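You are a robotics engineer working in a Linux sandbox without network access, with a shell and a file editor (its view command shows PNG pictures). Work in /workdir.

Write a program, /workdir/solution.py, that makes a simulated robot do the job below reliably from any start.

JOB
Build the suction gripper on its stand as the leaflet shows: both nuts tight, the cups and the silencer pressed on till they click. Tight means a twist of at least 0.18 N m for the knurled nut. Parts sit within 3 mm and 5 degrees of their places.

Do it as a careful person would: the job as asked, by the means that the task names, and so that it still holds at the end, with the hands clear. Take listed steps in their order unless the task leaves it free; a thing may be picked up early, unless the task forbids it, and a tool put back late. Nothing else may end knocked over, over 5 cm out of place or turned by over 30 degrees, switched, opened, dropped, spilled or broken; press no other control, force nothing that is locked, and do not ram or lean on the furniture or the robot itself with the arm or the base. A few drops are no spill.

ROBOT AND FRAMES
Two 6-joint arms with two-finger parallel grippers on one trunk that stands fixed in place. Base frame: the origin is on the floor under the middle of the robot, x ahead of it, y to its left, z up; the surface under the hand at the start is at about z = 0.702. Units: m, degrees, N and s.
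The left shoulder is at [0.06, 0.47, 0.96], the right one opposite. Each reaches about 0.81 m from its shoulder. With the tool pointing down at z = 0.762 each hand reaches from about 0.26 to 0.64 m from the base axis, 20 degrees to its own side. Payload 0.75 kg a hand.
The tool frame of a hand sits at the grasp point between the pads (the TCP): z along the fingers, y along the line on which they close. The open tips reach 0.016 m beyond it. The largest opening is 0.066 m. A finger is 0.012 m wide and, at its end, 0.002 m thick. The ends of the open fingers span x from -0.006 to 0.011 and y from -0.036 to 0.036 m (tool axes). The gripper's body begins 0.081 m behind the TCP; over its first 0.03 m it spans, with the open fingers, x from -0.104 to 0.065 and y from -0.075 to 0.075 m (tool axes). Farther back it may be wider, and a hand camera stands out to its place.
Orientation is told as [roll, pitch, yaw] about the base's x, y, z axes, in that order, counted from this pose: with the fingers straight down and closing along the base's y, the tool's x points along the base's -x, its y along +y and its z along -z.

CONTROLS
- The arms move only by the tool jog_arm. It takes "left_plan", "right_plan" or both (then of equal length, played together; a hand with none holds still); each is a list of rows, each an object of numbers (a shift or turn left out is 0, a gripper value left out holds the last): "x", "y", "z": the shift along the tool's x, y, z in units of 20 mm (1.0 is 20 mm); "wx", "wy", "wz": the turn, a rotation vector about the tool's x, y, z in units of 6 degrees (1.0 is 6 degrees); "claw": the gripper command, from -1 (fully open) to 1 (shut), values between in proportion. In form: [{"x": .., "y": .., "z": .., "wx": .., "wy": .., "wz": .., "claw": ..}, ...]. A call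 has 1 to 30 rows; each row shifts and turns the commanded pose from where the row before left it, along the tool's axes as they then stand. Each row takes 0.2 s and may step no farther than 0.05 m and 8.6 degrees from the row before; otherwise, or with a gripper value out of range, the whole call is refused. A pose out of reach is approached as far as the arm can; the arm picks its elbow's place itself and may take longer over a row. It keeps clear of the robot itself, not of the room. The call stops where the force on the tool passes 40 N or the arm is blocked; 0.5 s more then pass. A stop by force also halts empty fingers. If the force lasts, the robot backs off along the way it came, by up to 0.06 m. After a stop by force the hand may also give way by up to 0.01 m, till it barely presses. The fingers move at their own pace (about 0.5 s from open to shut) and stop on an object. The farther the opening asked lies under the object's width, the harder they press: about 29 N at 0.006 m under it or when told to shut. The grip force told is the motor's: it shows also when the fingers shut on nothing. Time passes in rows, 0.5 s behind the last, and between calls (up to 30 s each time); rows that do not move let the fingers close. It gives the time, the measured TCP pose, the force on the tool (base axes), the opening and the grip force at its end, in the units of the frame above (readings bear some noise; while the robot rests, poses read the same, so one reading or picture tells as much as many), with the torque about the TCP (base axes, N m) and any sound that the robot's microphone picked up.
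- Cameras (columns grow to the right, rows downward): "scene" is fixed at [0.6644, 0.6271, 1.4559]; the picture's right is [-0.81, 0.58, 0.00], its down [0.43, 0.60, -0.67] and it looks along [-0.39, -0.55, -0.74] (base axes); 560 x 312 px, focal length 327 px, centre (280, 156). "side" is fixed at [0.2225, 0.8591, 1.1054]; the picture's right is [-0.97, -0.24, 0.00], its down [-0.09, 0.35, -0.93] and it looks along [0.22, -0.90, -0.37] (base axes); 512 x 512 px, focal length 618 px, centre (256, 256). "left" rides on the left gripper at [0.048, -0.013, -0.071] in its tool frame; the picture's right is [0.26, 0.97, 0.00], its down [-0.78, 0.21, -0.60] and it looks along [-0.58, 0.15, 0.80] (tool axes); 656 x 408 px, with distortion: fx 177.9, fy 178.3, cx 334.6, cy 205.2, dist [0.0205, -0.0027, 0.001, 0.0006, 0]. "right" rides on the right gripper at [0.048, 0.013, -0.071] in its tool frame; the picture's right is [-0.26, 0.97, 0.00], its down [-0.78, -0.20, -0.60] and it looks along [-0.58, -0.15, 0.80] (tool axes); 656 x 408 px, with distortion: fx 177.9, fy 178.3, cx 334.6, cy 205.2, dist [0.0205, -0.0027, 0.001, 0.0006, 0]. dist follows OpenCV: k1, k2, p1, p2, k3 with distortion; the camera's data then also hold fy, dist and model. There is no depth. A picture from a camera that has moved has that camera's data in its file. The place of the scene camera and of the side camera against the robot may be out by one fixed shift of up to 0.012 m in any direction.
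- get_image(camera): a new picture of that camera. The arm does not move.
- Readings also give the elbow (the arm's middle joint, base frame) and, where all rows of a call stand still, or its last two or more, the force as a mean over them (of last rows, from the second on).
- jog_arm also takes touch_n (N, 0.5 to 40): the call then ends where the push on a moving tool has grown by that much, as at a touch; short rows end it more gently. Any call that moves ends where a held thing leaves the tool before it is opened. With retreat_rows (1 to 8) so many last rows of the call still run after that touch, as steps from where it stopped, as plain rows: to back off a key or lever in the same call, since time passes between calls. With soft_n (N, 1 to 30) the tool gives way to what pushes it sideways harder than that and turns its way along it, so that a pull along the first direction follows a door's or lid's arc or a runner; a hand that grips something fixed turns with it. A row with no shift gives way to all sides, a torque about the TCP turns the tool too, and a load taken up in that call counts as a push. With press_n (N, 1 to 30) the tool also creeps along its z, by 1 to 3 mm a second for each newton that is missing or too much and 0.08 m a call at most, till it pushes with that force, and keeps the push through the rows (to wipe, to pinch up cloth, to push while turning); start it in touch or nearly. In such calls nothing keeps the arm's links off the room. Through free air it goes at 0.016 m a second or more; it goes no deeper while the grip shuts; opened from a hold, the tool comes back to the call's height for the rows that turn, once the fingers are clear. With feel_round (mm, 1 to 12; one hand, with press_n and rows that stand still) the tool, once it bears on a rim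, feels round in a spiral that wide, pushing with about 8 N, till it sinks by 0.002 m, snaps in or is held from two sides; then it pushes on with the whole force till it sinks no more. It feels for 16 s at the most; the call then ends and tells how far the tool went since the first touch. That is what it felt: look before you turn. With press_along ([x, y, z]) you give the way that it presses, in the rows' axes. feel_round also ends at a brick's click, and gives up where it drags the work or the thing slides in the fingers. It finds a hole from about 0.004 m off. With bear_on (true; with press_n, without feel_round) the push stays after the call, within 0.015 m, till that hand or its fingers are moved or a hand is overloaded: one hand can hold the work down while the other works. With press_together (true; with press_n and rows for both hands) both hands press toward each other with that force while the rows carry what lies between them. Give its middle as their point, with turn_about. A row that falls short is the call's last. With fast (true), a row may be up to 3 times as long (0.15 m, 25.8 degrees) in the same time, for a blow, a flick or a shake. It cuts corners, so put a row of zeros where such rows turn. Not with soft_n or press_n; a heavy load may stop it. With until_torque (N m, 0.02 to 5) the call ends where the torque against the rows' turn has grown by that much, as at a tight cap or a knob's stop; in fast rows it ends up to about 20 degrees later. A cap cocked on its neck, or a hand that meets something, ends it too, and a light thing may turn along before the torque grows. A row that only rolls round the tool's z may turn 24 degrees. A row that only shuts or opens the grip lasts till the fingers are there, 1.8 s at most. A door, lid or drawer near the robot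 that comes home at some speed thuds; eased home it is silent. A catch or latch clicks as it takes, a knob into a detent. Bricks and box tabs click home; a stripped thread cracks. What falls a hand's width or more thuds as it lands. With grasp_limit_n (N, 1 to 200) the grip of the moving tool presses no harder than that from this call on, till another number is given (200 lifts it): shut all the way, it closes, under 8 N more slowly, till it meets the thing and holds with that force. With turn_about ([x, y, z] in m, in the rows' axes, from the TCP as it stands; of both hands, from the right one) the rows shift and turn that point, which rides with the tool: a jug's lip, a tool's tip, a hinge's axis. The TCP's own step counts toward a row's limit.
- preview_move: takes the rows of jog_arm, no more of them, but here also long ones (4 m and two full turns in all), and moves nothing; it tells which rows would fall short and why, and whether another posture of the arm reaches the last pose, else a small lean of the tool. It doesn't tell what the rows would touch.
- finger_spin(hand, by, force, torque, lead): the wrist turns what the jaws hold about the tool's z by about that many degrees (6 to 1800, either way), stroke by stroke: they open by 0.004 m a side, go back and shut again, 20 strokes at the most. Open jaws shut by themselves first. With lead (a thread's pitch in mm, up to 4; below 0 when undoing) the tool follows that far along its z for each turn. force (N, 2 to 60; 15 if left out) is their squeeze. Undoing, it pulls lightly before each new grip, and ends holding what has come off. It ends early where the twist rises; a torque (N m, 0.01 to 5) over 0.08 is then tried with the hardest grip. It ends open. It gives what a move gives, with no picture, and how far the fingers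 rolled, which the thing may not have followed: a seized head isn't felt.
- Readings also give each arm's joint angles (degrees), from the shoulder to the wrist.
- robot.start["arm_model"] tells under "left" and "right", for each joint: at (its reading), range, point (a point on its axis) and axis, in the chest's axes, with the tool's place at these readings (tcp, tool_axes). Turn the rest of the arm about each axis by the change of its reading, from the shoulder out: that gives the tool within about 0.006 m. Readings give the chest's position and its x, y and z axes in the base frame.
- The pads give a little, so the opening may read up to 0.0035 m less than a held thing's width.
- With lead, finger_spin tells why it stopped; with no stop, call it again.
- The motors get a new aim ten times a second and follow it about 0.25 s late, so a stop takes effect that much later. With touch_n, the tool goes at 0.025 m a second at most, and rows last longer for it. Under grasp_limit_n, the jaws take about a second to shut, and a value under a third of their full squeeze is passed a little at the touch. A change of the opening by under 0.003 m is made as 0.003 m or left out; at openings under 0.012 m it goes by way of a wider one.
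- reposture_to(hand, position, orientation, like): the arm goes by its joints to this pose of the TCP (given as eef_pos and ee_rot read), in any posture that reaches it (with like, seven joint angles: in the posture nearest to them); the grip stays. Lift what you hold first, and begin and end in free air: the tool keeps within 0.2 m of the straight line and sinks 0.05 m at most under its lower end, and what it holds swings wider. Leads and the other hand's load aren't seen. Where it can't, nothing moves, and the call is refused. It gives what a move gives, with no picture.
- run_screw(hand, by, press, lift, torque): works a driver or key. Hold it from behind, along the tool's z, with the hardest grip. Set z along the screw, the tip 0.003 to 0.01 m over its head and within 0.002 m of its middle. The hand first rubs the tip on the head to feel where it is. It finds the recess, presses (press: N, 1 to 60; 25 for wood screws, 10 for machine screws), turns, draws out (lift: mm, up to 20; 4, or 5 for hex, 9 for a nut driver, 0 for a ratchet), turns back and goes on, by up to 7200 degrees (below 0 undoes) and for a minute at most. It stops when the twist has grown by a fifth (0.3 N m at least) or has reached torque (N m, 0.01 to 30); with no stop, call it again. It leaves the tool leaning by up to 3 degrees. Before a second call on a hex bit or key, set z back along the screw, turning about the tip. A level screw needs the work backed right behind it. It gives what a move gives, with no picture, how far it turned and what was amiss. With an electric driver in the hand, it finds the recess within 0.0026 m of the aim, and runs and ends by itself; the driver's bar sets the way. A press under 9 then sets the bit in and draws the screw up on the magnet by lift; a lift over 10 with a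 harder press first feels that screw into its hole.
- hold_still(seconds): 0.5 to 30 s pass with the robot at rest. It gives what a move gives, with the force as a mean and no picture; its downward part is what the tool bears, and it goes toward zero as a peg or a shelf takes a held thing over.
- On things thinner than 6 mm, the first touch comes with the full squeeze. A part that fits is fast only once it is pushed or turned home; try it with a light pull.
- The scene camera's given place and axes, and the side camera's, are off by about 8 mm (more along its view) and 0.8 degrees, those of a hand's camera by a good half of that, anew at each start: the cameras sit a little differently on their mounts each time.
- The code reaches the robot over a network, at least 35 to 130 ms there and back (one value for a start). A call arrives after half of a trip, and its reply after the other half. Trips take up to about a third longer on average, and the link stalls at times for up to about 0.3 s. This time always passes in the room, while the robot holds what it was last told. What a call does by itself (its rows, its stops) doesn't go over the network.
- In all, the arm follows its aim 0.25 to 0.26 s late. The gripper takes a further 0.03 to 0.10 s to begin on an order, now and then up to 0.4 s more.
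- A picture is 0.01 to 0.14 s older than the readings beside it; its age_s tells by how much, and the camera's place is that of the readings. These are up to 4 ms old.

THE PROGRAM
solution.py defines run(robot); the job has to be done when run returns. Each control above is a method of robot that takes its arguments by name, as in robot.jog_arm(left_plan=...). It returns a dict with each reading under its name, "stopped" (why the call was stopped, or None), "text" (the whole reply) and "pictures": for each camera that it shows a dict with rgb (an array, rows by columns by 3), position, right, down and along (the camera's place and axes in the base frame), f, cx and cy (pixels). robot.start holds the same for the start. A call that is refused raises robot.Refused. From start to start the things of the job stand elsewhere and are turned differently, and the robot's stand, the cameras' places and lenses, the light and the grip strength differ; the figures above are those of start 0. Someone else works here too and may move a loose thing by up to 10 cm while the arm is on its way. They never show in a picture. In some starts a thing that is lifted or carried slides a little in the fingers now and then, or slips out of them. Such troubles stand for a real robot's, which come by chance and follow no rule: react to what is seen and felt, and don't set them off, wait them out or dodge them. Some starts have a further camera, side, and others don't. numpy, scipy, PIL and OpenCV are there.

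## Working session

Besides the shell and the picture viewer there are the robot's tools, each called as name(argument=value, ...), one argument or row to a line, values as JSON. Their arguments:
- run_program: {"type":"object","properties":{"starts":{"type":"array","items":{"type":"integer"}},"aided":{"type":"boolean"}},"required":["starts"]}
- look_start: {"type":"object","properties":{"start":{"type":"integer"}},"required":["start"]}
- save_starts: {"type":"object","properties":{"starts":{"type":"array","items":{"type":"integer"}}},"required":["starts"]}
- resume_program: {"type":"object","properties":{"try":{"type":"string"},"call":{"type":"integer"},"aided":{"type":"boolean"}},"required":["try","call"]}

Start 0 reads:
time_s: 0.0
left_eef_pos: [0.3613, 0.2966, 1.0474]
left_ee_rot: [0.5, 0.9, -0.2]
left_wrist_force: [-0.5, 0.4, 0.3]
left_moment: [0.03, -0.01, -0.01]
left_grip_width: 0.0659
left_grip_force: 0.1
left_joint angles: [29.9, -1.5, 0.0, 94.2, 0.1, 88.3, 29.7]
left_elbow: [0.105, 0.4438, 1.2609]
right_eef_pos: [0.2856, -0.0361, 1.0415]
right_ee_rot: [-1.1, 0.7, 0.4]
right_wrist_force: [-1.0, -0.4, -1.3]
right_moment: [0.02, 0.0, 0.0]
right_grip_width: 0.0659
right_grip_force: 0.0
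right_joint angles: [62.5, 28.9, 0.0, 52.0, 0.1, 100.4, 62.0]
right_elbow: [0.1511, -0.295, 1.194]
chest position: [-0.0, 0.0002, 0.96]
chest axes: [[1.0, 0.0, 0.0], [0.0, 1.0, 0.0], [0.0, 0.0, 1.0]]
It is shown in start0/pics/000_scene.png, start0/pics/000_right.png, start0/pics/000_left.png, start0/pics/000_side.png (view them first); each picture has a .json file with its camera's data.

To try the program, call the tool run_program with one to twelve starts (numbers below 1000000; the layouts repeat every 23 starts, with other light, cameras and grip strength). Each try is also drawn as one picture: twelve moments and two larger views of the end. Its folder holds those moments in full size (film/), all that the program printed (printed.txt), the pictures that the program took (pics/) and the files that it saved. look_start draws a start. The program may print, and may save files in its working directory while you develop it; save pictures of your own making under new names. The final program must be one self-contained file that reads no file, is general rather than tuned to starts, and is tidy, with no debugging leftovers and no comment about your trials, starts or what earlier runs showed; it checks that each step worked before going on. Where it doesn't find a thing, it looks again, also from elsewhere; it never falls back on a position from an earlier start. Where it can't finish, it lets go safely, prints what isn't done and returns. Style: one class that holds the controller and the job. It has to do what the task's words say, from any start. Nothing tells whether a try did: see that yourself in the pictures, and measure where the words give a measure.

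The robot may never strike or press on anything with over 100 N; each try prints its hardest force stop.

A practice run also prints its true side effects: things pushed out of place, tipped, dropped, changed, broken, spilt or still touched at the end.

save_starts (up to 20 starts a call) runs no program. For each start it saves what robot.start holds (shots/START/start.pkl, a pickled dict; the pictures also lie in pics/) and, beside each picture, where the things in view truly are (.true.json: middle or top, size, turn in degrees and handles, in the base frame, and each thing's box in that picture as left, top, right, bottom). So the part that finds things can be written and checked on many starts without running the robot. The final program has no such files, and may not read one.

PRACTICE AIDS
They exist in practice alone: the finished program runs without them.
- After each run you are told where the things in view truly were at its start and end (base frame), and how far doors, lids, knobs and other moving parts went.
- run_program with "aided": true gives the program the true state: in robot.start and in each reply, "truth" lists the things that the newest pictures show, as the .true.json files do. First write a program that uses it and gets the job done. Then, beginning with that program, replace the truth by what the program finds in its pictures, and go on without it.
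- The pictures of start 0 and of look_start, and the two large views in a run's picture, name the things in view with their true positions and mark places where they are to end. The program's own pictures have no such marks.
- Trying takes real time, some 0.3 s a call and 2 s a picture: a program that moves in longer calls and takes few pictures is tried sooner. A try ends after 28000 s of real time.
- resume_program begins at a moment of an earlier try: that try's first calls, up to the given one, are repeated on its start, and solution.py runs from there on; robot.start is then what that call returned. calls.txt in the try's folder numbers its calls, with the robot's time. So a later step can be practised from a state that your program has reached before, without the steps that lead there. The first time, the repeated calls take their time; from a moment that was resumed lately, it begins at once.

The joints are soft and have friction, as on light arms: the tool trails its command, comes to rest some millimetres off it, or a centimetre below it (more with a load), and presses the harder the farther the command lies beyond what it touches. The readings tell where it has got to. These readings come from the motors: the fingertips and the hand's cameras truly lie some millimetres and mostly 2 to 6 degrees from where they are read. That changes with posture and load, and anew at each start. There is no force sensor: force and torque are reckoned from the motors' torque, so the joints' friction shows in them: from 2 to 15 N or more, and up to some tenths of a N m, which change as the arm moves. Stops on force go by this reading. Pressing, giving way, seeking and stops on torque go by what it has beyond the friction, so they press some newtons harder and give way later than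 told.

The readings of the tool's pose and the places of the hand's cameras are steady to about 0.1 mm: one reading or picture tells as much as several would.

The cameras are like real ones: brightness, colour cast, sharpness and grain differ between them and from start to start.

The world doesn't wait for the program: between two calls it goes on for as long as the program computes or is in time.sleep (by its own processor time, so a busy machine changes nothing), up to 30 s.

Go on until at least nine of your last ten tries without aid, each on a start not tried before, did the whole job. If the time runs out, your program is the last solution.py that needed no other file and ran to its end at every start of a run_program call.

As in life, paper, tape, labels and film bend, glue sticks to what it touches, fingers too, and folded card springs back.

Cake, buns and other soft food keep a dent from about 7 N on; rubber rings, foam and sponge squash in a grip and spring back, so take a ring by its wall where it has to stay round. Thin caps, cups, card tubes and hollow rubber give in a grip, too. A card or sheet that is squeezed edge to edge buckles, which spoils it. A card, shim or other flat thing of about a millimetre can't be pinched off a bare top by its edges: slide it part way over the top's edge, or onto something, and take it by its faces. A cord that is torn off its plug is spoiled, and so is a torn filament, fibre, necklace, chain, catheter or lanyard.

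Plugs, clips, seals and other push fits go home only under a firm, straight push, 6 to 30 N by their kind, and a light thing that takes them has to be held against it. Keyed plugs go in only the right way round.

```bash
cd /workdir; ls -laR . | head -60; nproc; free -g; python3 -c "import numpy, scipy, cv2, PIL; print(numpy.__version__, scipy.__version__, cv2.__version__, PIL.__version__)"; python3 --version
```

```text
.:
total 16
drwxr-xr-x  4 agent agent 4096 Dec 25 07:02 .
drwxr-xr-x 22 root  root  4096 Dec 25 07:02 ..
drwxr-xr-x  2 agent agent 4096 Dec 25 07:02 pics
drwxr-xr-x  3 agent agent 4096 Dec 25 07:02 start0

./pics:
total 8
drwxr-xr-x 2 agent agent 4096 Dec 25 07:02 .
drwxr-xr-x 4 agent agent 4096 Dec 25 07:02 ..

./start0:
total 12
drwxr-xr-x 3 agent agent 4096 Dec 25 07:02 .
drwxr-xr-x 4 agent agent 4096 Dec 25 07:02 ..
drwxr-xr-x 2 agent agent 4096 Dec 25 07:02 pics

./start0/pics:
total 1364
drwxr-xr-x 2 agent agent   4096 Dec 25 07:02 .
drwxr-xr-x 3 agent agent   4096 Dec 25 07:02 ..
-rw-r--r-- 1 agent agent    273 Jan  1  1970 000_left.json
-rw-r--r-- 1 agent agent 361106 Jan  1  1970 000_left.png
-rw-r--r-- 1 agent agent    276 Jan  1  1970 000_right.json
-rw-r--r-- 1 agent agent 383674 Jan  1  1970 000_right.png
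-rw-r--r-- 1 agent agent    197 Jan  1  1970 000_scene.json
-rw-r--r-- 1 agent agent 256226 Jan  1  1970 000_scene.png
-rw-r--r-- 1 agent agent    198 Jan  1  1970 000_side.json
-rw-r--r-- 1 agent agent 362883 Jan  1  1970 000_side.png
2
               total        used        free      shared  buff/cache   available
Mem:               3           0           3           0           0           3
Swap:              0           0           0
2.3.5 1.16.1 4.12.0 12.3.0
Python 3.13.15
```

View /workdir/start0/pics/000_scene.png

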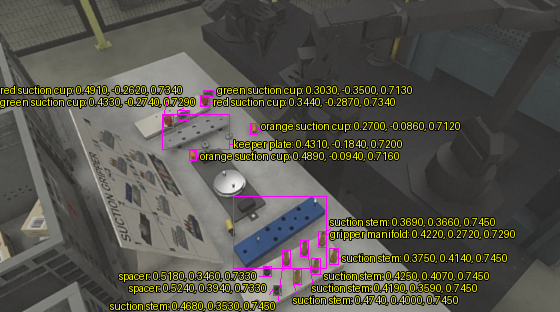

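View /workdir/start0/pics/000_right.png

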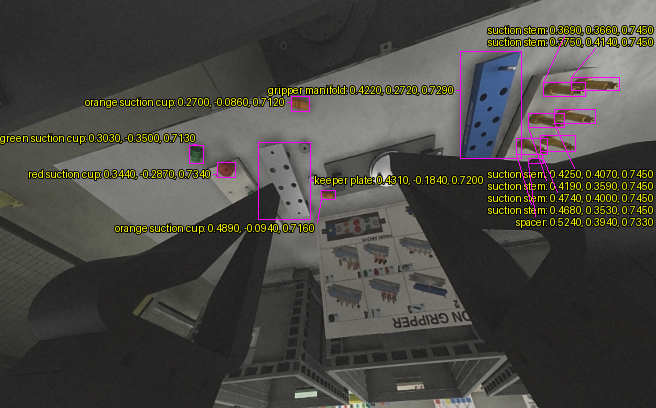

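View /workdir/start0/pics/000_left.png

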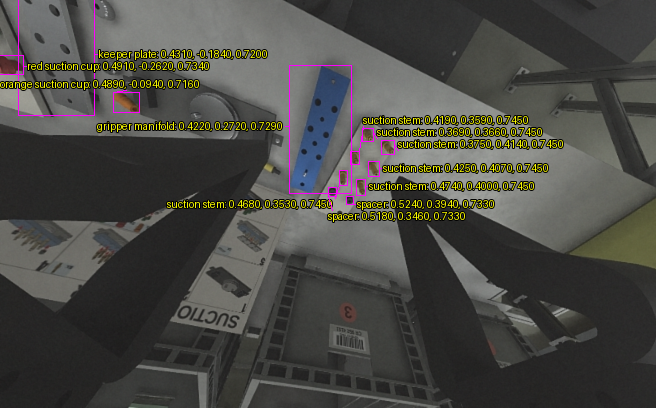

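View /workdir/start0/pics/000_side.png

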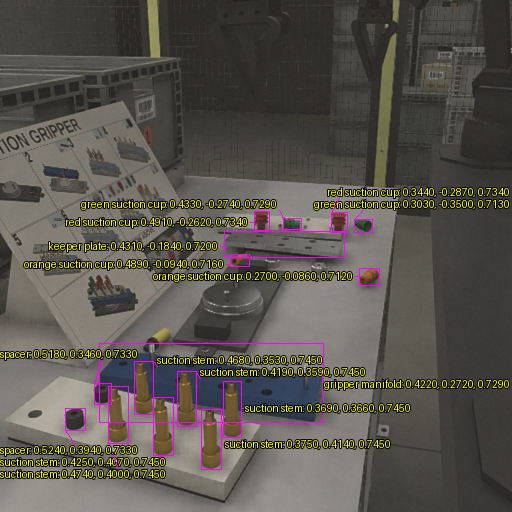

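save_starts(
  starts=[0,1,2,3,4,5,6,7,8,9,10,11],
)

```text
shots/0: start.pkl, pics/000_scene.true.json, pics/000_right.true.json, pics/000_left.true.json, pics/000_side.true.json
shots/1: start.pkl, pics/000_scene.true.json, pics/000_right.true.json, pics/000_left.true.json, pics/000_side.true.json
shots/2: start.pkl, pics/000_scene.true.json, pics/000_right.true.json, pics/000_left.true.json, pics/000_side.true.json
shots/3: start.pkl, pics/000_scene.true.json, pics/000_right.true.json, pics/000_left.true.json, pics/000_side.true.json
shots/4: start.pkl, pics/000_scene.true.json, pics/000_right.true.json, pics/000_left.true.json, pics/000_side.true.json
shots/5: start.pkl, pics/000_scene.true.json, pics/000_right.true.json, pics/000_left.true.json, pics/000_side.true.json
shots/6: start.pkl, pics/000_scene.true.json, pics/000_right.true.json, pics/000_left.true.json, pics/000_side.true.json
shots/7: start.pkl, pics/000_scene.true.json, pics/000_right.true.json, pics/000_left.true.json, pics/000_side.true.json
shots/8: start.pkl, pics/000_scene.true.json, pics/000_right.true.json, pics/000_left.true.json, pics/000_side.true.json
shots/9: start.pkl, pics/000_scene.true.json, pics/000_right.true.json, pics/000_left.true.json, pics/000_side.true.json
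shots/10: start.pkl, pics/000_scene.true.json, pics/000_right.true.json, pics/000_left.true.json, pics/000_side.true.json
shots/11: start.pkl, pics/000_scene.true.json, pics/000_right.true.json, pics/000_left.true.json, pics/000_side.true.json
```

```bash
cd /workdir; cat start0/pics/*.json; ls -R shots | head -40
```

```text
{"position": [0.3147, 0.2831, 1.119], "right": [-0.253, 0.9674, 0.0117], "down": [0.7863, 0.1985, 0.5851], "along": [0.5637, 0.1572, -0.8109], "f": 177.9, "cx": 334.6, "cy": 205.2, "fy": 178.3, "dist": [0.0205, -0.0027, 0.001, 0.0006, 0], "model": "radial", "age_s": 0.098}{"position": [0.2387, -0.0226, 1.113], "right": [0.2485, 0.9683, -0.0235], "down": [0.7845, -0.187, 0.5913], "along": [0.5681, -0.1653, -0.8062], "f": 177.9, "cx": 334.6, "cy": 205.2, "fy": 178.3, "dist": [0.0205, -0.0027, 0.001, 0.0006, 0], "model": "radial", "age_s": 0.077}{"position": [0.6644, 0.6271, 1.4559], "right": [-0.814, 0.5808, 0.0], "down": [0.4311, 0.6042, -0.6701], "along": [-0.3892, -0.5455, -0.7423], "f": 327.2, "cx": 280.0, "cy": 156.0, "age_s": 0.089}{"position": [0.2225, 0.8591, 1.1054], "right": [-0.9705, -0.2412, 0.0], "down": [-0.0881, 0.3544, -0.9309], "along": [0.2245, -0.9035, -0.3652], "f": 617.8, "cx": 256.0, "cy": 256.0, "age_s": 0.08}shots:
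0
1
10
11
2
3
4
5
6
7
8
9

shots/0:
pics
start.pkl

shots/0/pics:
000_left.json
000_left.png
000_left.true.json
000_right.json
000_right.png
000_right.true.json
000_scene.json
000_scene.png
000_scene.true.json
000_side.json
000_side.png
000_side.true.json

shots/1:
pics
start.pkl

shots/1/pics:
000_left.json
000_left.png
000_left.true.json
```

```bash
cd /workdir; for c in scene side left right; do echo == $c; python3 -c "
import json
d=json.load(open('shots/0/pics/000_$c.true.json'))
if isinstance(d,dict):
    for k,v in d.items():
        if isinstance(v,list):
            print(k)
            for e in v: print('  ',e)
        else: print(k,v)
else:
    for e in d: print(e)
"; done; python3 -c "
import pickle
d=pickle.load(open('shots/0/start.pkl','rb'))
for k,v in d.items():
    if k!='pictures': print(k,':',v)
for k,v in d['pictures'].items(): print(k,{a:(b if a!='rgb' else b.shape) for a,b in v.items()})
"
```

```text
== scene
time_s 0.0
things
   {'name': 'gripper manifold', 'centre': [0.422, 0.272, 0.729], 'size': [0.25, 0.056, 0.054], 'yaw': 0.0, 'tilt': 0, 'foot_top_z': [0.702, 0.755], 'box': [233, 196, 326, 268]}
   {'name': 'keeper plate', 'centre': [0.431, -0.184, 0.72], 'size': [0.21, 0.056, 0.008], 'yaw': -3.0, 'tilt': 0, 'foot_top_z': [0.716, 0.724], 'box': [162, 114, 229, 149]}
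   {'name': 'suction stem', 'centre': [0.375, 0.414, 0.745], 'size': [0.018, 0.018, 0.074], 'yaw': -98.0, 'tilt': 0, 'foot_top_z': [0.708, 0.782], 'box': [329, 248, 338, 264]}
   {'name': 'suction stem', 'centre': [0.369, 0.366, 0.745], 'size': [0.018, 0.018, 0.074], 'yaw': -98.0, 'tilt': 0, 'foot_top_z': [0.708, 0.782], 'box': [318, 231, 326, 247]}
   {'name': 'suction stem', 'centre': [0.425, 0.407, 0.745], 'size': [0.018, 0.018, 0.074], 'yaw': -98.0, 'tilt': 0, 'foot_top_z': [0.708, 0.782], 'box': [311, 258, 320, 274]}
   {'name': 'suction stem', 'centre': [0.419, 0.359, 0.745], 'size': [0.018, 0.018, 0.074], 'yaw': -98.0, 'tilt': 0, 'foot_top_z': [0.708, 0.782], 'box': [300, 240, 308, 256]}
   {'name': 'suction stem', 'centre': [0.474, 0.4, 0.745], 'size': [0.018, 0.018, 0.074], 'yaw': -98.0, 'tilt': 0, 'foot_top_z': [0.708, 0.782], 'box': [293, 269, 301, 284]}
   {'name': 'suction stem', 'centre': [0.468, 0.353, 0.745], 'size': [0.018, 0.018, 0.074], 'yaw': -98.0, 'tilt': 0, 'foot_top_z': [0.708, 0.782], 'box': [282, 250, 290, 266]}
   {'name': 'spacer', 'centre': [0.524, 0.394, 0.733], 'size': [0.018, 0.018, 0.014], 'yaw': -98.0, 'tilt': 0, 'foot_top_z': [0.726, 0.74], 'box': [273, 285, 281, 295]}
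   {'name': 'spacer', 'centre': [0.518, 0.346, 0.733], 'size': [0.018, 0.018, 0.014], 'yaw': -98.0, 'tilt': 0, 'foot_top_z': [0.726, 0.74], 'box': [263, 266, 271, 276]}
   {'name': 'green suction cup', 'centre': [0.303, -0.35, 0.713], 'size': [0.024, 0.024, 0.032], 'yaw': -127.0, 'tilt': 87, 'foot_top_z': [0.697, 0.729], 'box': [203, 90, 213, 96]}
   {'name': 'green suction cup', 'centre': [0.433, -0.274, 0.729], 'size': [0.024, 0.024, 0.032], 'yaw': -164.0, 'tilt': 87, 'foot_top_z': [0.716, 0.742], 'box': [177, 110, 189, 120]}
   {'name': 'red suction cup', 'centre': [0.491, -0.262, 0.734], 'size': [0.03, 0.03, 0.032], 'yaw': -105.0, 'tilt': 0, 'foot_top_z': [0.718, 0.75], 'box': [163, 115, 173, 127]}
   {'name': 'red suction cup', 'centre': [0.344, -0.287, 0.734], 'size': [0.03, 0.03, 0.032], 'yaw': -50.0, 'tilt': 0, 'foot_top_z': [0.718, 0.75], 'box': [200, 95, 209, 106]}
   {'name': 'orange suction cup', 'centre': [0.27, -0.086, 0.712], 'size': [0.021, 0.021, 0.032], 'yaw': 142.0, 'tilt': 87, 'foot_top_z': [0.698, 0.725], 'box': [250, 123, 257, 134]}
   {'name': 'orange suction cup', 'centre': [0.489, -0.094, 0.716], 'size': [0.021, 0.021, 0.032], 'yaw': -98.0, 'tilt': 105, 'foot_top_z': [0.702, 0.731], 'box': [189, 150, 196, 160]}
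== side
time_s 0.0
things
   {'name': 'gripper manifold', 'centre': [0.422, 0.272, 0.729], 'size': [0.25, 0.056, 0.054], 'yaw': 0.0, 'tilt': 0, 'foot_top_z': [0.702, 0.755], 'box': [99, 343, 323, 422]}
   {'name': 'keeper plate', 'centre': [0.431, -0.184, 0.72], 'size': [0.21, 0.056, 0.008], 'yaw': -3.0, 'tilt': 0, 'foot_top_z': [0.716, 0.724], 'box': [224, 231, 344, 257]}
   {'name': 'suction stem', 'centre': [0.375, 0.414, 0.745], 'size': [0.018, 0.018, 0.074], 'yaw': -98.0, 'tilt': 0, 'foot_top_z': [0.708, 0.782], 'box': [201, 409, 221, 469]}
   {'name': 'suction stem', 'centre': [0.369, 0.366, 0.745], 'size': [0.018, 0.018, 0.074], 'yaw': -98.0, 'tilt': 0, 'foot_top_z': [0.708, 0.782], 'box': [223, 381, 241, 437]}
   {'name': 'suction stem', 'centre': [0.425, 0.407, 0.745], 'size': [0.018, 0.018, 0.074], 'yaw': -98.0, 'tilt': 0, 'foot_top_z': [0.708, 0.782], 'box': [153, 397, 173, 455]}
   {'name': 'suction stem', 'centre': [0.419, 0.359, 0.745], 'size': [0.018, 0.018, 0.074], 'yaw': -98.0, 'tilt': 0, 'foot_top_z': [0.708, 0.782], 'box': [177, 371, 196, 426]}
   {'name': 'suction stem', 'centre': [0.474, 0.4, 0.745], 'size': [0.018, 0.018, 0.074], 'yaw': -98.0, 'tilt': 0, 'foot_top_z': [0.708, 0.782], 'box': [108, 386, 128, 443]}
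   {'name': 'suction stem', 'centre': [0.468, 0.353, 0.745], 'size': [0.018, 0.018, 0.074], 'yaw': -98.0, 'tilt': 0, 'foot_top_z': [0.708, 0.782], 'box': [134, 361, 153, 414]}
   {'name': 'spacer', 'centre': [0.524, 0.394, 0.733], 'size': [0.018, 0.018, 0.014], 'yaw': -98.0, 'tilt': 0, 'foot_top_z': [0.726, 0.74], 'box': [65, 408, 85, 430]}
   {'name': 'spacer', 'centre': [0.518, 0.346, 0.733], 'size': [0.018, 0.018, 0.014], 'yaw': -98.0, 'tilt': 0, 'foot_top_z': [0.726, 0.74], 'box': [94, 383, 111, 404]}
   {'name': 'green suction cup', 'centre': [0.303, -0.35, 0.713], 'size': [0.024, 0.024, 0.032], 'yaw': -127.0, 'tilt': 87, 'foot_top_z': [0.697, 0.729], 'box': [354, 219, 372, 232]}
   {'name': 'green suction cup', 'centre': [0.433, -0.274, 0.729], 'size': [0.024, 0.024, 0.032], 'yaw': -164.0, 'tilt': 87, 'foot_top_z': [0.716, 0.742], 'box': [283, 218, 301, 229]}
   {'name': 'red suction cup', 'centre': [0.491, -0.262, 0.734], 'size': [0.03, 0.03, 0.032], 'yaw': -105.0, 'tilt': 0, 'foot_top_z': [0.718, 0.75], 'box': [254, 211, 269, 230]}
   {'name': 'red suction cup', 'centre': [0.344, -0.287, 0.734], 'size': [0.03, 0.03, 0.032], 'yaw': -50.0, 'tilt': 0, 'foot_top_z': [0.718, 0.75], 'box': [331, 212, 347, 232]}
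   {'name': 'orange suction cup', 'centre': [0.27, -0.086, 0.712], 'size': [0.021, 0.021, 0.032], 'yaw': 142.0, 'tilt': 87, 'foot_top_z': [0.698, 0.725], 'box': [359, 268, 379, 285]}
   {'name': 'orange suction cup', 'centre': [0.489, -0.094, 0.716], 'size': [0.021, 0.021, 0.032], 'yaw': -98.0, 'tilt': 105, 'foot_top_z': [0.702, 0.731], 'box': [230, 254, 249, 266]}
== left
time_s 0.0
things
   {'name': 'gripper manifold', 'centre': [0.422, 0.272, 0.729], 'size': [0.25, 0.056, 0.054], 'yaw': 0.0, 'tilt': 0, 'foot_top_z': [0.702, 0.755], 'box': [289, 65, 351, 193]}
   {'name': 'keeper plate', 'centre': [0.431, -0.184, 0.72], 'size': [0.21, 0.056, 0.008], 'yaw': -3.0, 'tilt': 0, 'foot_top_z': [0.716, 0.724], 'box': [18, -6, 94, 115]}
   {'name': 'suction stem', 'centre': [0.375, 0.414, 0.745], 'size': [0.018, 0.018, 0.074], 'yaw': -98.0, 'tilt': 0, 'foot_top_z': [0.708, 0.782], 'box': [381, 140, 394, 154]}
   {'name': 'suction stem', 'centre': [0.369, 0.366, 0.745], 'size': [0.018, 0.018, 0.074], 'yaw': -98.0, 'tilt': 0, 'foot_top_z': [0.708, 0.782], 'box': [362, 128, 373, 141]}
   {'name': 'suction stem', 'centre': [0.425, 0.407, 0.745], 'size': [0.018, 0.018, 0.074], 'yaw': -98.0, 'tilt': 0, 'foot_top_z': [0.708, 0.782], 'box': [368, 161, 379, 176]}
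   {'name': 'suction stem', 'centre': [0.419, 0.359, 0.745], 'size': [0.018, 0.018, 0.074], 'yaw': -98.0, 'tilt': 0, 'foot_top_z': [0.708, 0.782], 'box': [350, 151, 359, 164]}
   {'name': 'suction stem', 'centre': [0.474, 0.4, 0.745], 'size': [0.018, 0.018, 0.074], 'yaw': -98.0, 'tilt': 0, 'foot_top_z': [0.708, 0.782], 'box': [356, 179, 365, 195]}
   {'name': 'suction stem', 'centre': [0.468, 0.353, 0.745], 'size': [0.018, 0.018, 0.074], 'yaw': -98.0, 'tilt': 0, 'foot_top_z': [0.708, 0.782], 'box': [339, 170, 347, 185]}
   {'name': 'spacer', 'centre': [0.524, 0.394, 0.733], 'size': [0.018, 0.018, 0.014], 'yaw': -98.0, 'tilt': 0, 'foot_top_z': [0.726, 0.74], 'box': [346, 196, 353, 204]}
   {'name': 'spacer', 'centre': [0.518, 0.346, 0.733], 'size': [0.018, 0.018, 0.014], 'yaw': -98.0, 'tilt': 0, 'foot_top_z': [0.726, 0.74], 'box': [328, 187, 336, 196]}
   {'name': 'green suction cup', 'centre': [0.303, -0.35, 0.713], 'size': [0.024, 0.024, 0.032], 'yaw': -127.0, 'tilt': 87, 'foot_top_z': [0.697, 0.729]}
   {'name': 'green suction cup', 'centre': [0.433, -0.274, 0.729], 'size': [0.024, 0.024, 0.032], 'yaw': -164.0, 'tilt': 87, 'foot_top_z': [0.716, 0.742]}
   {'name': 'red suction cup', 'centre': [0.491, -0.262, 0.734], 'size': [0.03, 0.03, 0.032], 'yaw': -105.0, 'tilt': 0, 'foot_top_z': [0.718, 0.75], 'box': [-2, 55, 23, 74]}
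   {'name': 'red suction cup', 'centre': [0.344, -0.287, 0.734], 'size': [0.03, 0.03, 0.032], 'yaw': -50.0, 'tilt': 0, 'foot_top_z': [0.718, 0.75]}
   {'name': 'orange suction cup', 'centre': [0.27, -0.086, 0.712], 'size': [0.021, 0.021, 0.032], 'yaw': 142.0, 'tilt': 87, 'foot_top_z': [0.698, 0.725]}
   {'name': 'orange suction cup', 'centre': [0.489, -0.094, 0.716], 'size': [0.021, 0.021, 0.032], 'yaw': -98.0, 'tilt': 105, 'foot_top_z': [0.702, 0.731], 'box': [113, 92, 139, 112]}
== right
time_s 0.0
things
   {'name': 'gripper manifold', 'centre': [0.422, 0.272, 0.729], 'size': [0.25, 0.056, 0.054], 'yaw': 0.0, 'tilt': 0, 'foot_top_z': [0.702, 0.755], 'box': [460, 51, 521, 158]}
   {'name': 'keeper plate', 'centre': [0.431, -0.184, 0.72], 'size': [0.21, 0.056, 0.008], 'yaw': -3.0, 'tilt': 0, 'foot_top_z': [0.716, 0.724], 'box': [258, 142, 310, 219]}
   {'name': 'suction stem', 'centre': [0.375, 0.414, 0.745], 'size': [0.018, 0.018, 0.074], 'yaw': -98.0, 'tilt': 0, 'foot_top_z': [0.708, 0.782], 'box': [571, 77, 619, 90]}
   {'name': 'suction stem', 'centre': [0.369, 0.366, 0.745], 'size': [0.018, 0.018, 0.074], 'yaw': -98.0, 'tilt': 0, 'foot_top_z': [0.708, 0.782], 'box': [543, 82, 585, 96]}
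   {'name': 'suction stem', 'centre': [0.425, 0.407, 0.745], 'size': [0.018, 0.018, 0.074], 'yaw': -98.0, 'tilt': 0, 'foot_top_z': [0.708, 0.782], 'box': [554, 109, 595, 123]}
   {'name': 'suction stem', 'centre': [0.419, 0.359, 0.745], 'size': [0.018, 0.018, 0.074], 'yaw': -98.0, 'tilt': 0, 'foot_top_z': [0.708, 0.782], 'box': [528, 113, 564, 127]}
   {'name': 'suction stem', 'centre': [0.474, 0.4, 0.745], 'size': [0.018, 0.018, 0.074], 'yaw': -98.0, 'tilt': 0, 'foot_top_z': [0.708, 0.782], 'box': [540, 135, 575, 151]}
   {'name': 'suction stem', 'centre': [0.468, 0.353, 0.745], 'size': [0.018, 0.018, 0.074], 'yaw': -98.0, 'tilt': 0, 'foot_top_z': [0.708, 0.782], 'box': [516, 138, 547, 154]}
   {'name': 'spacer', 'centre': [0.524, 0.394, 0.733], 'size': [0.018, 0.018, 0.014], 'yaw': -98.0, 'tilt': 0, 'foot_top_z': [0.726, 0.74], 'box': [528, 158, 543, 163]}
   {'name': 'spacer', 'centre': [0.518, 0.346, 0.733], 'size': [0.018, 0.018, 0.014], 'yaw': -98.0, 'tilt': 0, 'foot_top_z': [0.726, 0.74]}
   {'name': 'green suction cup', 'centre': [0.303, -0.35, 0.713], 'size': [0.024, 0.024, 0.032], 'yaw': -127.0, 'tilt': 87, 'foot_top_z': [0.697, 0.729], 'box': [189, 145, 203, 163]}
   {'name': 'green suction cup', 'centre': [0.433, -0.274, 0.729], 'size': [0.024, 0.024, 0.032], 'yaw': -164.0, 'tilt': 87, 'foot_top_z': [0.716, 0.742]}
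   {'name': 'red suction cup', 'centre': [0.491, -0.262, 0.734], 'size': [0.03, 0.03, 0.032], 'yaw': -105.0, 'tilt': 0, 'foot_top_z': [0.718, 0.75]}
   {'name': 'red suction cup', 'centre': [0.344, -0.287, 0.734], 'size': [0.03, 0.03, 0.032], 'yaw': -50.0, 'tilt': 0, 'foot_top_z': [0.718, 0.75], 'box': [217, 162, 235, 177]}
   {'name': 'orange suction cup', 'centre': [0.27, -0.086, 0.712], 'size': [0.021, 0.021, 0.032], 'yaw': 142.0, 'tilt': 87, 'foot_top_z': [0.698, 0.725], 'box': [291, 96, 309, 111]}
   {'name': 'orange suction cup', 'centre': [0.489, -0.094, 0.716], 'size': [0.021, 0.021, 0.032], 'yaw': -98.0, 'tilt': 105, 'foot_top_z': [0.702, 0.731], 'box': [321, 190, 335, 199]}
stopped : None
text : time_s: 0.0
left_eef_pos: [0.3613, 0.2966, 1.0474]
left_ee_rot: [0.5, 0.9, -0.2]
left_wrist_force: [-0.5, 0.4, 0.3]
left_moment: [0.03, -0.01, -0.01]
left_grip_width: 0.0659
left_grip_force: 0.1
left_joint angles: [29.9, -1.5, 0.0, 94.2, 0.1, 88.3, 29.7]
left_elbow: [0.105, 0.4438, 1.2609]
right_eef_pos: [0.2856, -0.0361, 1.0415]
right_ee_rot: [-1.1, 0.7, 0.4]
right_wrist_force: [-1.0, -0.4, -1.3]
right_moment: [0.02, 0.0, 0.0]
right_grip_width: 0.0659
right_grip_force: 0.0
right_joint angles: [62.5, 28.9, 0.0, 52.0, 0.1, 100.4, 62.0]
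right_elbow: [0.1511, -0.295, 1.194]
chest position: [-0.0, 0.0002, 0.96]
chest axes: [[1.0, 0.0, 0.0], [0.0, 1.0, 0.0], [0.0, 0.0, 1.0]]
time_s : 0.0
left_eef_pos : [0.3613, 0.2966, 1.0474]
left_ee_rot : [0.5, 0.9, -0.2]
left_wrist_force : [-0.5, 0.4, 0.3]
left_moment : [0.03, -0.01, -0.01]
left_grip_width : 0.0659
left_grip_force : 0.1
left_joint angles : [29.9, -1.5, 0.0, 94.2, 0.1, 88.3, 29.7]
left_elbow : [0.105, 0.4438, 1.2609]
right_eef_pos : [0.2856, -0.0361, 1.0415]
right_ee_rot : [-1.1, 0.7, 0.4]
right_wrist_force : [-1.0, -0.4, -1.3]
right_moment : [0.02, 0.0, 0.0]
right_grip_width : 0.0659
right_grip_force : 0.0
right_joint angles : [62.5, 28.9, 0.0, 52.0, 0.1, 100.4, 62.0]
right_elbow : [0.1511, -0.295, 1.194]
chest position : [-0.0, 0.0002, 0.96]
chest axes : [[1.0, 0.0, 0.0], [0.0, 1.0, 0.0], [0.0, 0.0, 1.0]]
arm_model : {'left': {'at': [29.92, -1.47, 0.0, 94.24, 0.05, 88.35, 29.7], 'range': [[-175.0, 175.0], [-104.0, 70.0], [0.0, 0.0], [2.0, 178.0], [-175.0, 175.0], [-105.0, 126.0], [-175.0, 175.0]], 'point': [[0.06, 0.47, -0.048], [0.06, 0.47, 0.0], [0.06, 0.47, 0.0], [0.1049, 0.4442, 0.3014], [0.2781, 0.3445, 0.2918], [0.3646, 0.2947, 0.287], [0.3628, 0.2956, 0.1822]], 'axis': [[0.0, 0.0, -1.0], [0.4988, 0.8667, 0.0], [0.0, 0.0, 0.0], [0.4988, 0.8667, 0.0], [-0.8657, 0.4982, 0.0482], [0.4987, 0.8668, -0.0009], [0.0172, -0.0089, 0.9998]], 'slides': [False, False, False, False, False, False, False], 'tcp': [0.3613, 0.2965, 0.0873], 'tool_axes': [[-0.9999, 0.0029, 0.0165], [0.0031, 1.0, 0.0088], [-0.0164, 0.0089, -0.9998]]}, 'right': {'at': [62.5, 28.9, 0.0, 52.0, 0.1, 100.42, 62.02], 'range': [[-175.0, 175.0], [-104.0, 70.0], [0.0, 0.0], [2.0, 178.0], [-175.0, 175.0], [-105.0, 126.0], [-175.0, 175.0]], 'point': [[0.06, -0.47, -0.0481], [0.06, -0.47, 0.0],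 [0.06, -0.47, 0.0], [0.151, -0.2952, 0.2339], [0.2422, -0.12, 0.2655], [0.2878, -0.0324, 0.2813], [0.2865, -0.0345, 0.1766]], 'axis': [[0.0, 0.0, 1.0], [-0.887, 0.4617, 0.0], [0.0, 0.0, 0.0], [-0.887, 0.4617, 0.0], [0.4559, 0.8758, 0.1582], [-0.8871, 0.4615, 0.0017], [-0.0121, -0.0196, -0.9997]], 'slides': [False, False, False, False, False, False, False], 'tcp': [0.2855, -0.0363, 0.0816], 'tool_axes': [[-0.9999, -0.0077, 0.0114], [-0.008, 0.9998, -0.0195], [-0.0113, -0.0196, -0.9997]]}}
scene {'position': array([0.6644, 0.6271, 1.4559]), 'right': array([-0.814 ,  0.5808,  0.    ]), 'down': array([ 0.4311,  0.6042, -0.6701]), 'along': array([-0.3892, -0.5455, -0.7423]), 'f': 327.2, 'cx': 280.0, 'cy': 156.0, 'age_s': 0.089, 'rgb': (312, 560, 3)}
right {'position': array([ 0.2387, -0.0226,  1.113 ]), 'right': array([ 0.2485,  0.9683, -0.0235]), 'down': array([ 0.7845, -0.187 ,  0.5913]), 'along': array([ 0.5681, -0.1653, -0.8062]), 'f': 177.9, 'cx': 334.6, 'cy': 205.2, 'fy': 178.3, 'dist': array([ 0.0205, -0.0027,  0.001 ,  0.0006,  0.    ]), 'model': 'radial', 'age_s': 0.077, 'rgb': (408, 656, 3)}
left {'position': array([0.3147, 0.2831, 1.119 ]), 'right': array([-0.253 ,  0.9674,  0.0117]), 'down': array([0.7863, 0.1985, 0.5851]), 'along': array([ 0.5637,  0.1572, -0.8109]), 'f': 177.9, 'cx': 334.6, 'cy': 205.2, 'fy': 178.3, 'dist': array([ 0.0205, -0.0027,  0.001 ,  0.0006,  0.    ]), 'model': 'radial', 'age_s': 0.098, 'rgb': (408, 656, 3)}
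side {'position': array([0.2225, 0.8591, 1.1054]), 'right': array([-0.9705, -0.2412,  0.    ]), 'down': array([-0.0881,  0.3544, -0.9309]), 'along': array([ 0.2245, -0.9035, -0.3652]), 'f': 617.8, 'cx': 256.0, 'cy': 256.0, 'age_s': 0.08, 'rgb': (512, 512, 3)}
```

```bash
cd /workdir; mkdir -p v; cat > up.py <<'E'
import sys, cv2, numpy as np
def up(src,dst,box=None,s=3,gam=0.7):
    im=cv2.imread(src) if isinstance(src,str) else src
    if box: im=im[box[1]:box[3],box[0]:box[2]]
    im=cv2.resize(im,None,fx=s,fy=s,interpolation=cv2.INTER_CUBIC)
    im=(255*(im/255.)**gam).astype(np.uint8)
    if dst: cv2.imwrite(dst,im)
    return im
if __name__=='__main__':
    a=sys.argv
    box=[int(x) for x in a[4].split(',')] if len(a)>4 else None
    up(a[1],a[2],box,float(a[3]),float(a[5]) if len(a)>5 else 0.7)
E
python3 up.py shots/0/pics/000_side.png v/a.png 2.5
python3 up.py shots/0/pics/000_scene.png v/b.png 4 40,60,380,312
python3 up.py shots/0/pics/000_right.png v/c.png 3 160,30,640,360
ls shots/*/pics/*side.png
```

```text
shots/0/pics/000_side.png
shots/1/pics/000_side.png
shots/10/pics/000_side.png
shots/11/pics/000_side.png
shots/2/pics/000_side.png
shots/3/pics/000_side.png
shots/4/pics/000_side.png
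shots/5/pics/000_side.png
shots/6/pics/000_side.png
shots/7/pics/000_side.png
shots/8/pics/000_side.png
shots/9/pics/000_side.png
```

View /workdir/v/a.png

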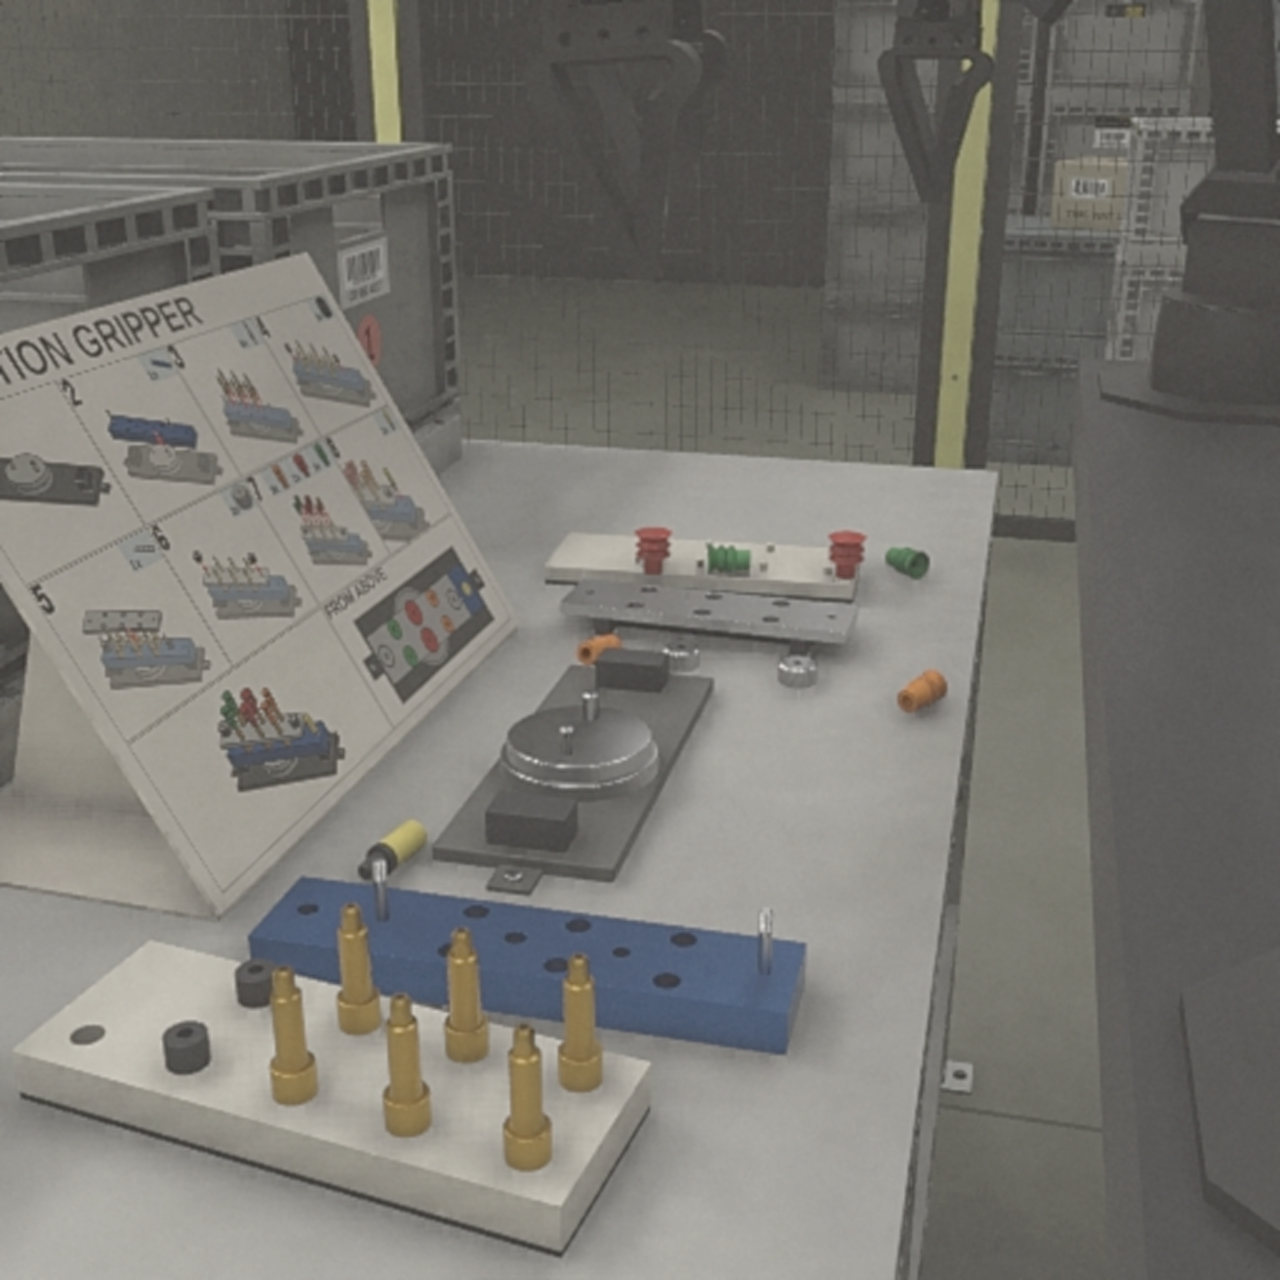

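View /workdir/v/b.png

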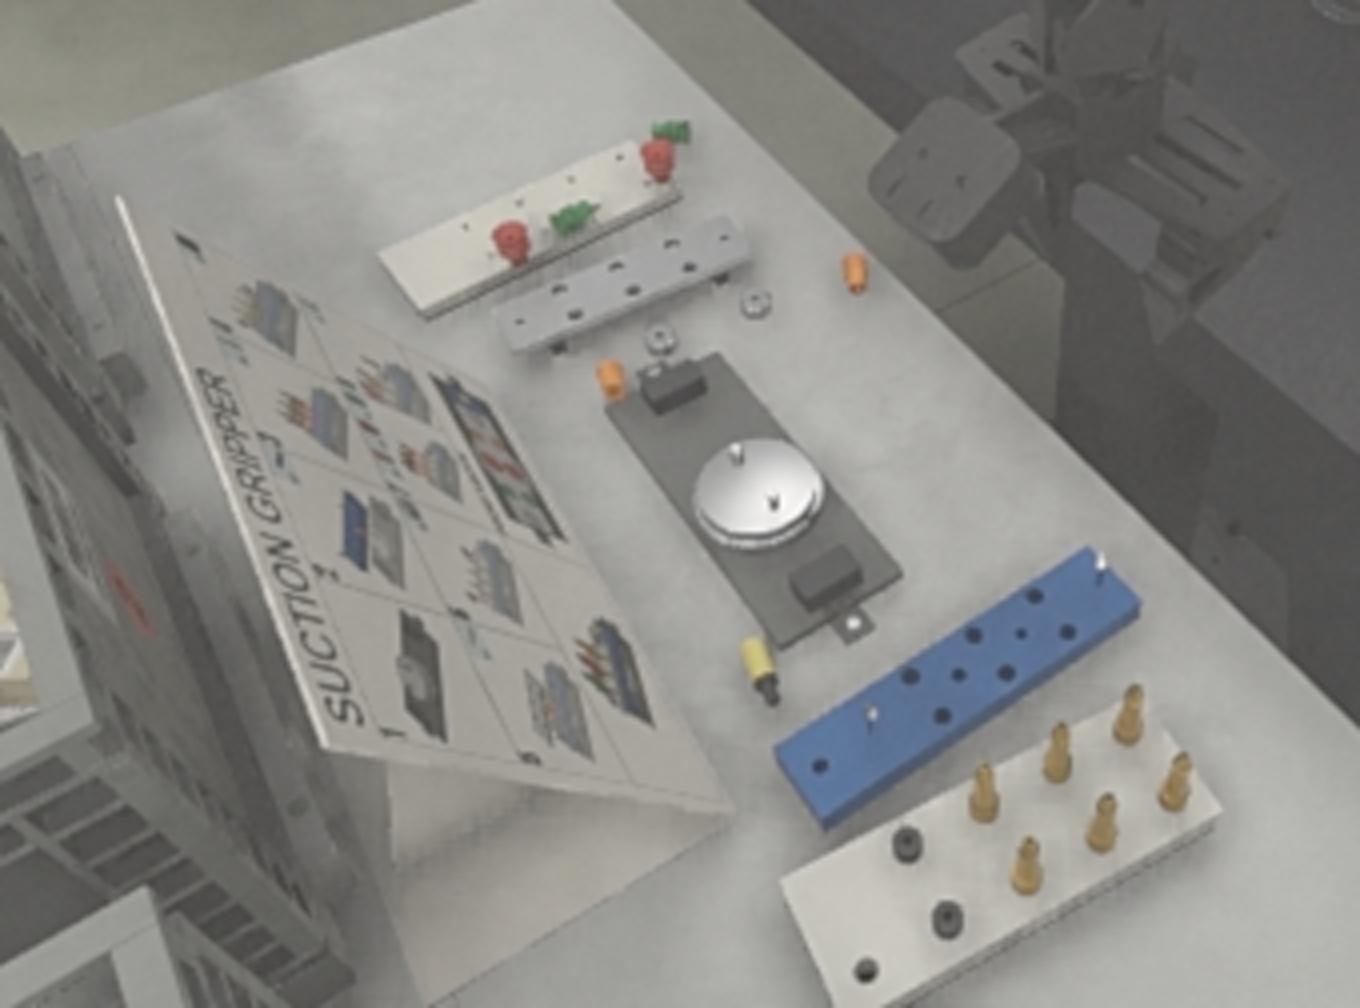

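View /workdir/v/c.png

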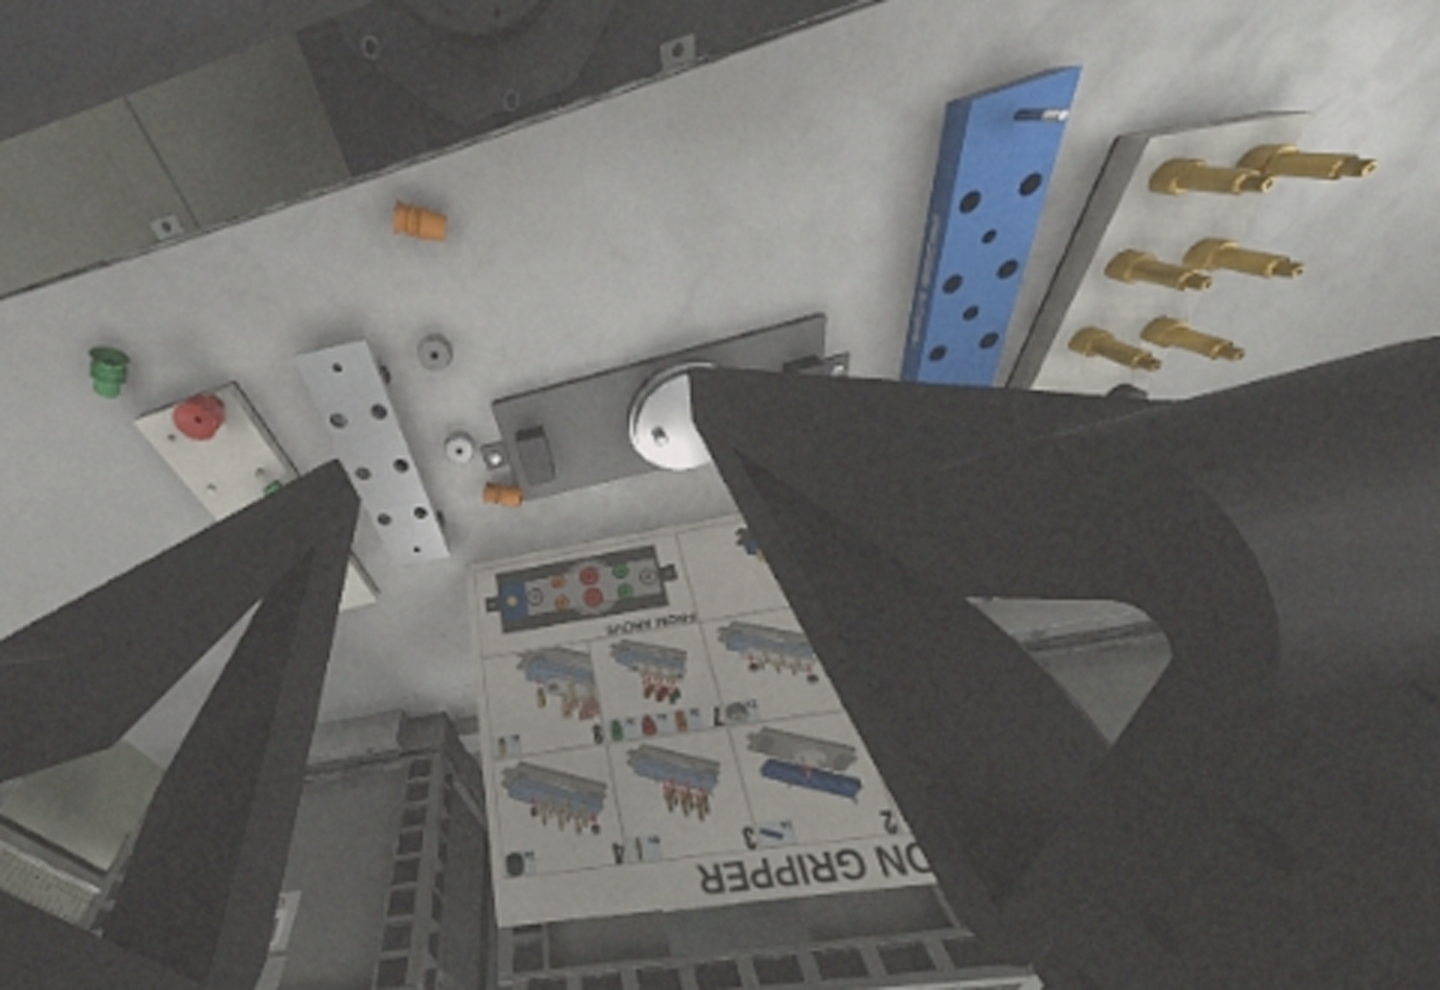

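save_starts(
  starts=[12,13,14,15,16,17,18,19,20,21,22],
)

```text
shots/12: start.pkl, pics/000_scene.true.json, pics/000_right.true.json, pics/000_left.true.json, pics/000_side.true.json
shots/13: start.pkl, pics/000_scene.true.json, pics/000_right.true.json, pics/000_left.true.json, pics/000_side.true.json
shots/14: start.pkl, pics/000_scene.true.json, pics/000_right.true.json, pics/000_left.true.json, pics/000_side.true.json
shots/15: start.pkl, pics/000_scene.true.json, pics/000_right.true.json, pics/000_left.true.json, pics/000_side.true.json
shots/16: start.pkl, pics/000_scene.true.json, pics/000_right.true.json, pics/000_left.true.json, pics/000_side.true.json
shots/17: start.pkl, pics/000_scene.true.json, pics/000_right.true.json, pics/000_left.true.json, pics/000_side.true.json
shots/18: start.pkl, pics/000_scene.true.json, pics/000_right.true.json, pics/000_left.true.json, pics/000_side.true.json
shots/19: start.pkl, pics/000_scene.true.json, pics/000_right.true.json, pics/000_left.true.json, pics/000_side.true.json
shots/20: start.pkl, pics/000_scene.true.json, pics/000_right.true.json, pics/000_left.true.json, pics/000_side.true.json
shots/21: start.pkl, pics/000_scene.true.json, pics/000_right.true.json, pics/000_left.true.json, pics/000_side.true.json
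shots/22: start.pkl, pics/000_scene.true.json, pics/000_right.true.json, pics/000_left.true.json, pics/000_side.true.json
```

```bash
cd /workdir; python3 - <<'E'
import cv2, numpy as np
from up import up
for g in range(2):
    ims=[]
    for s in range(g*6,g*6+6):
        im=up(f'shots/{s}/pics/000_scene.png',None,None,1.6)
        im=cv2.resize(im,(896,500))
        cv2.putText(im,str(s),(10,30),0,1,(0,255,255),2); ims.append(im)
    cv2.imwrite(f'v/m{g}.png',np.vstack([np.hstack(ims[i:i+2]) for i in (0,2,4)]))
E
```

```text
(no output)
```

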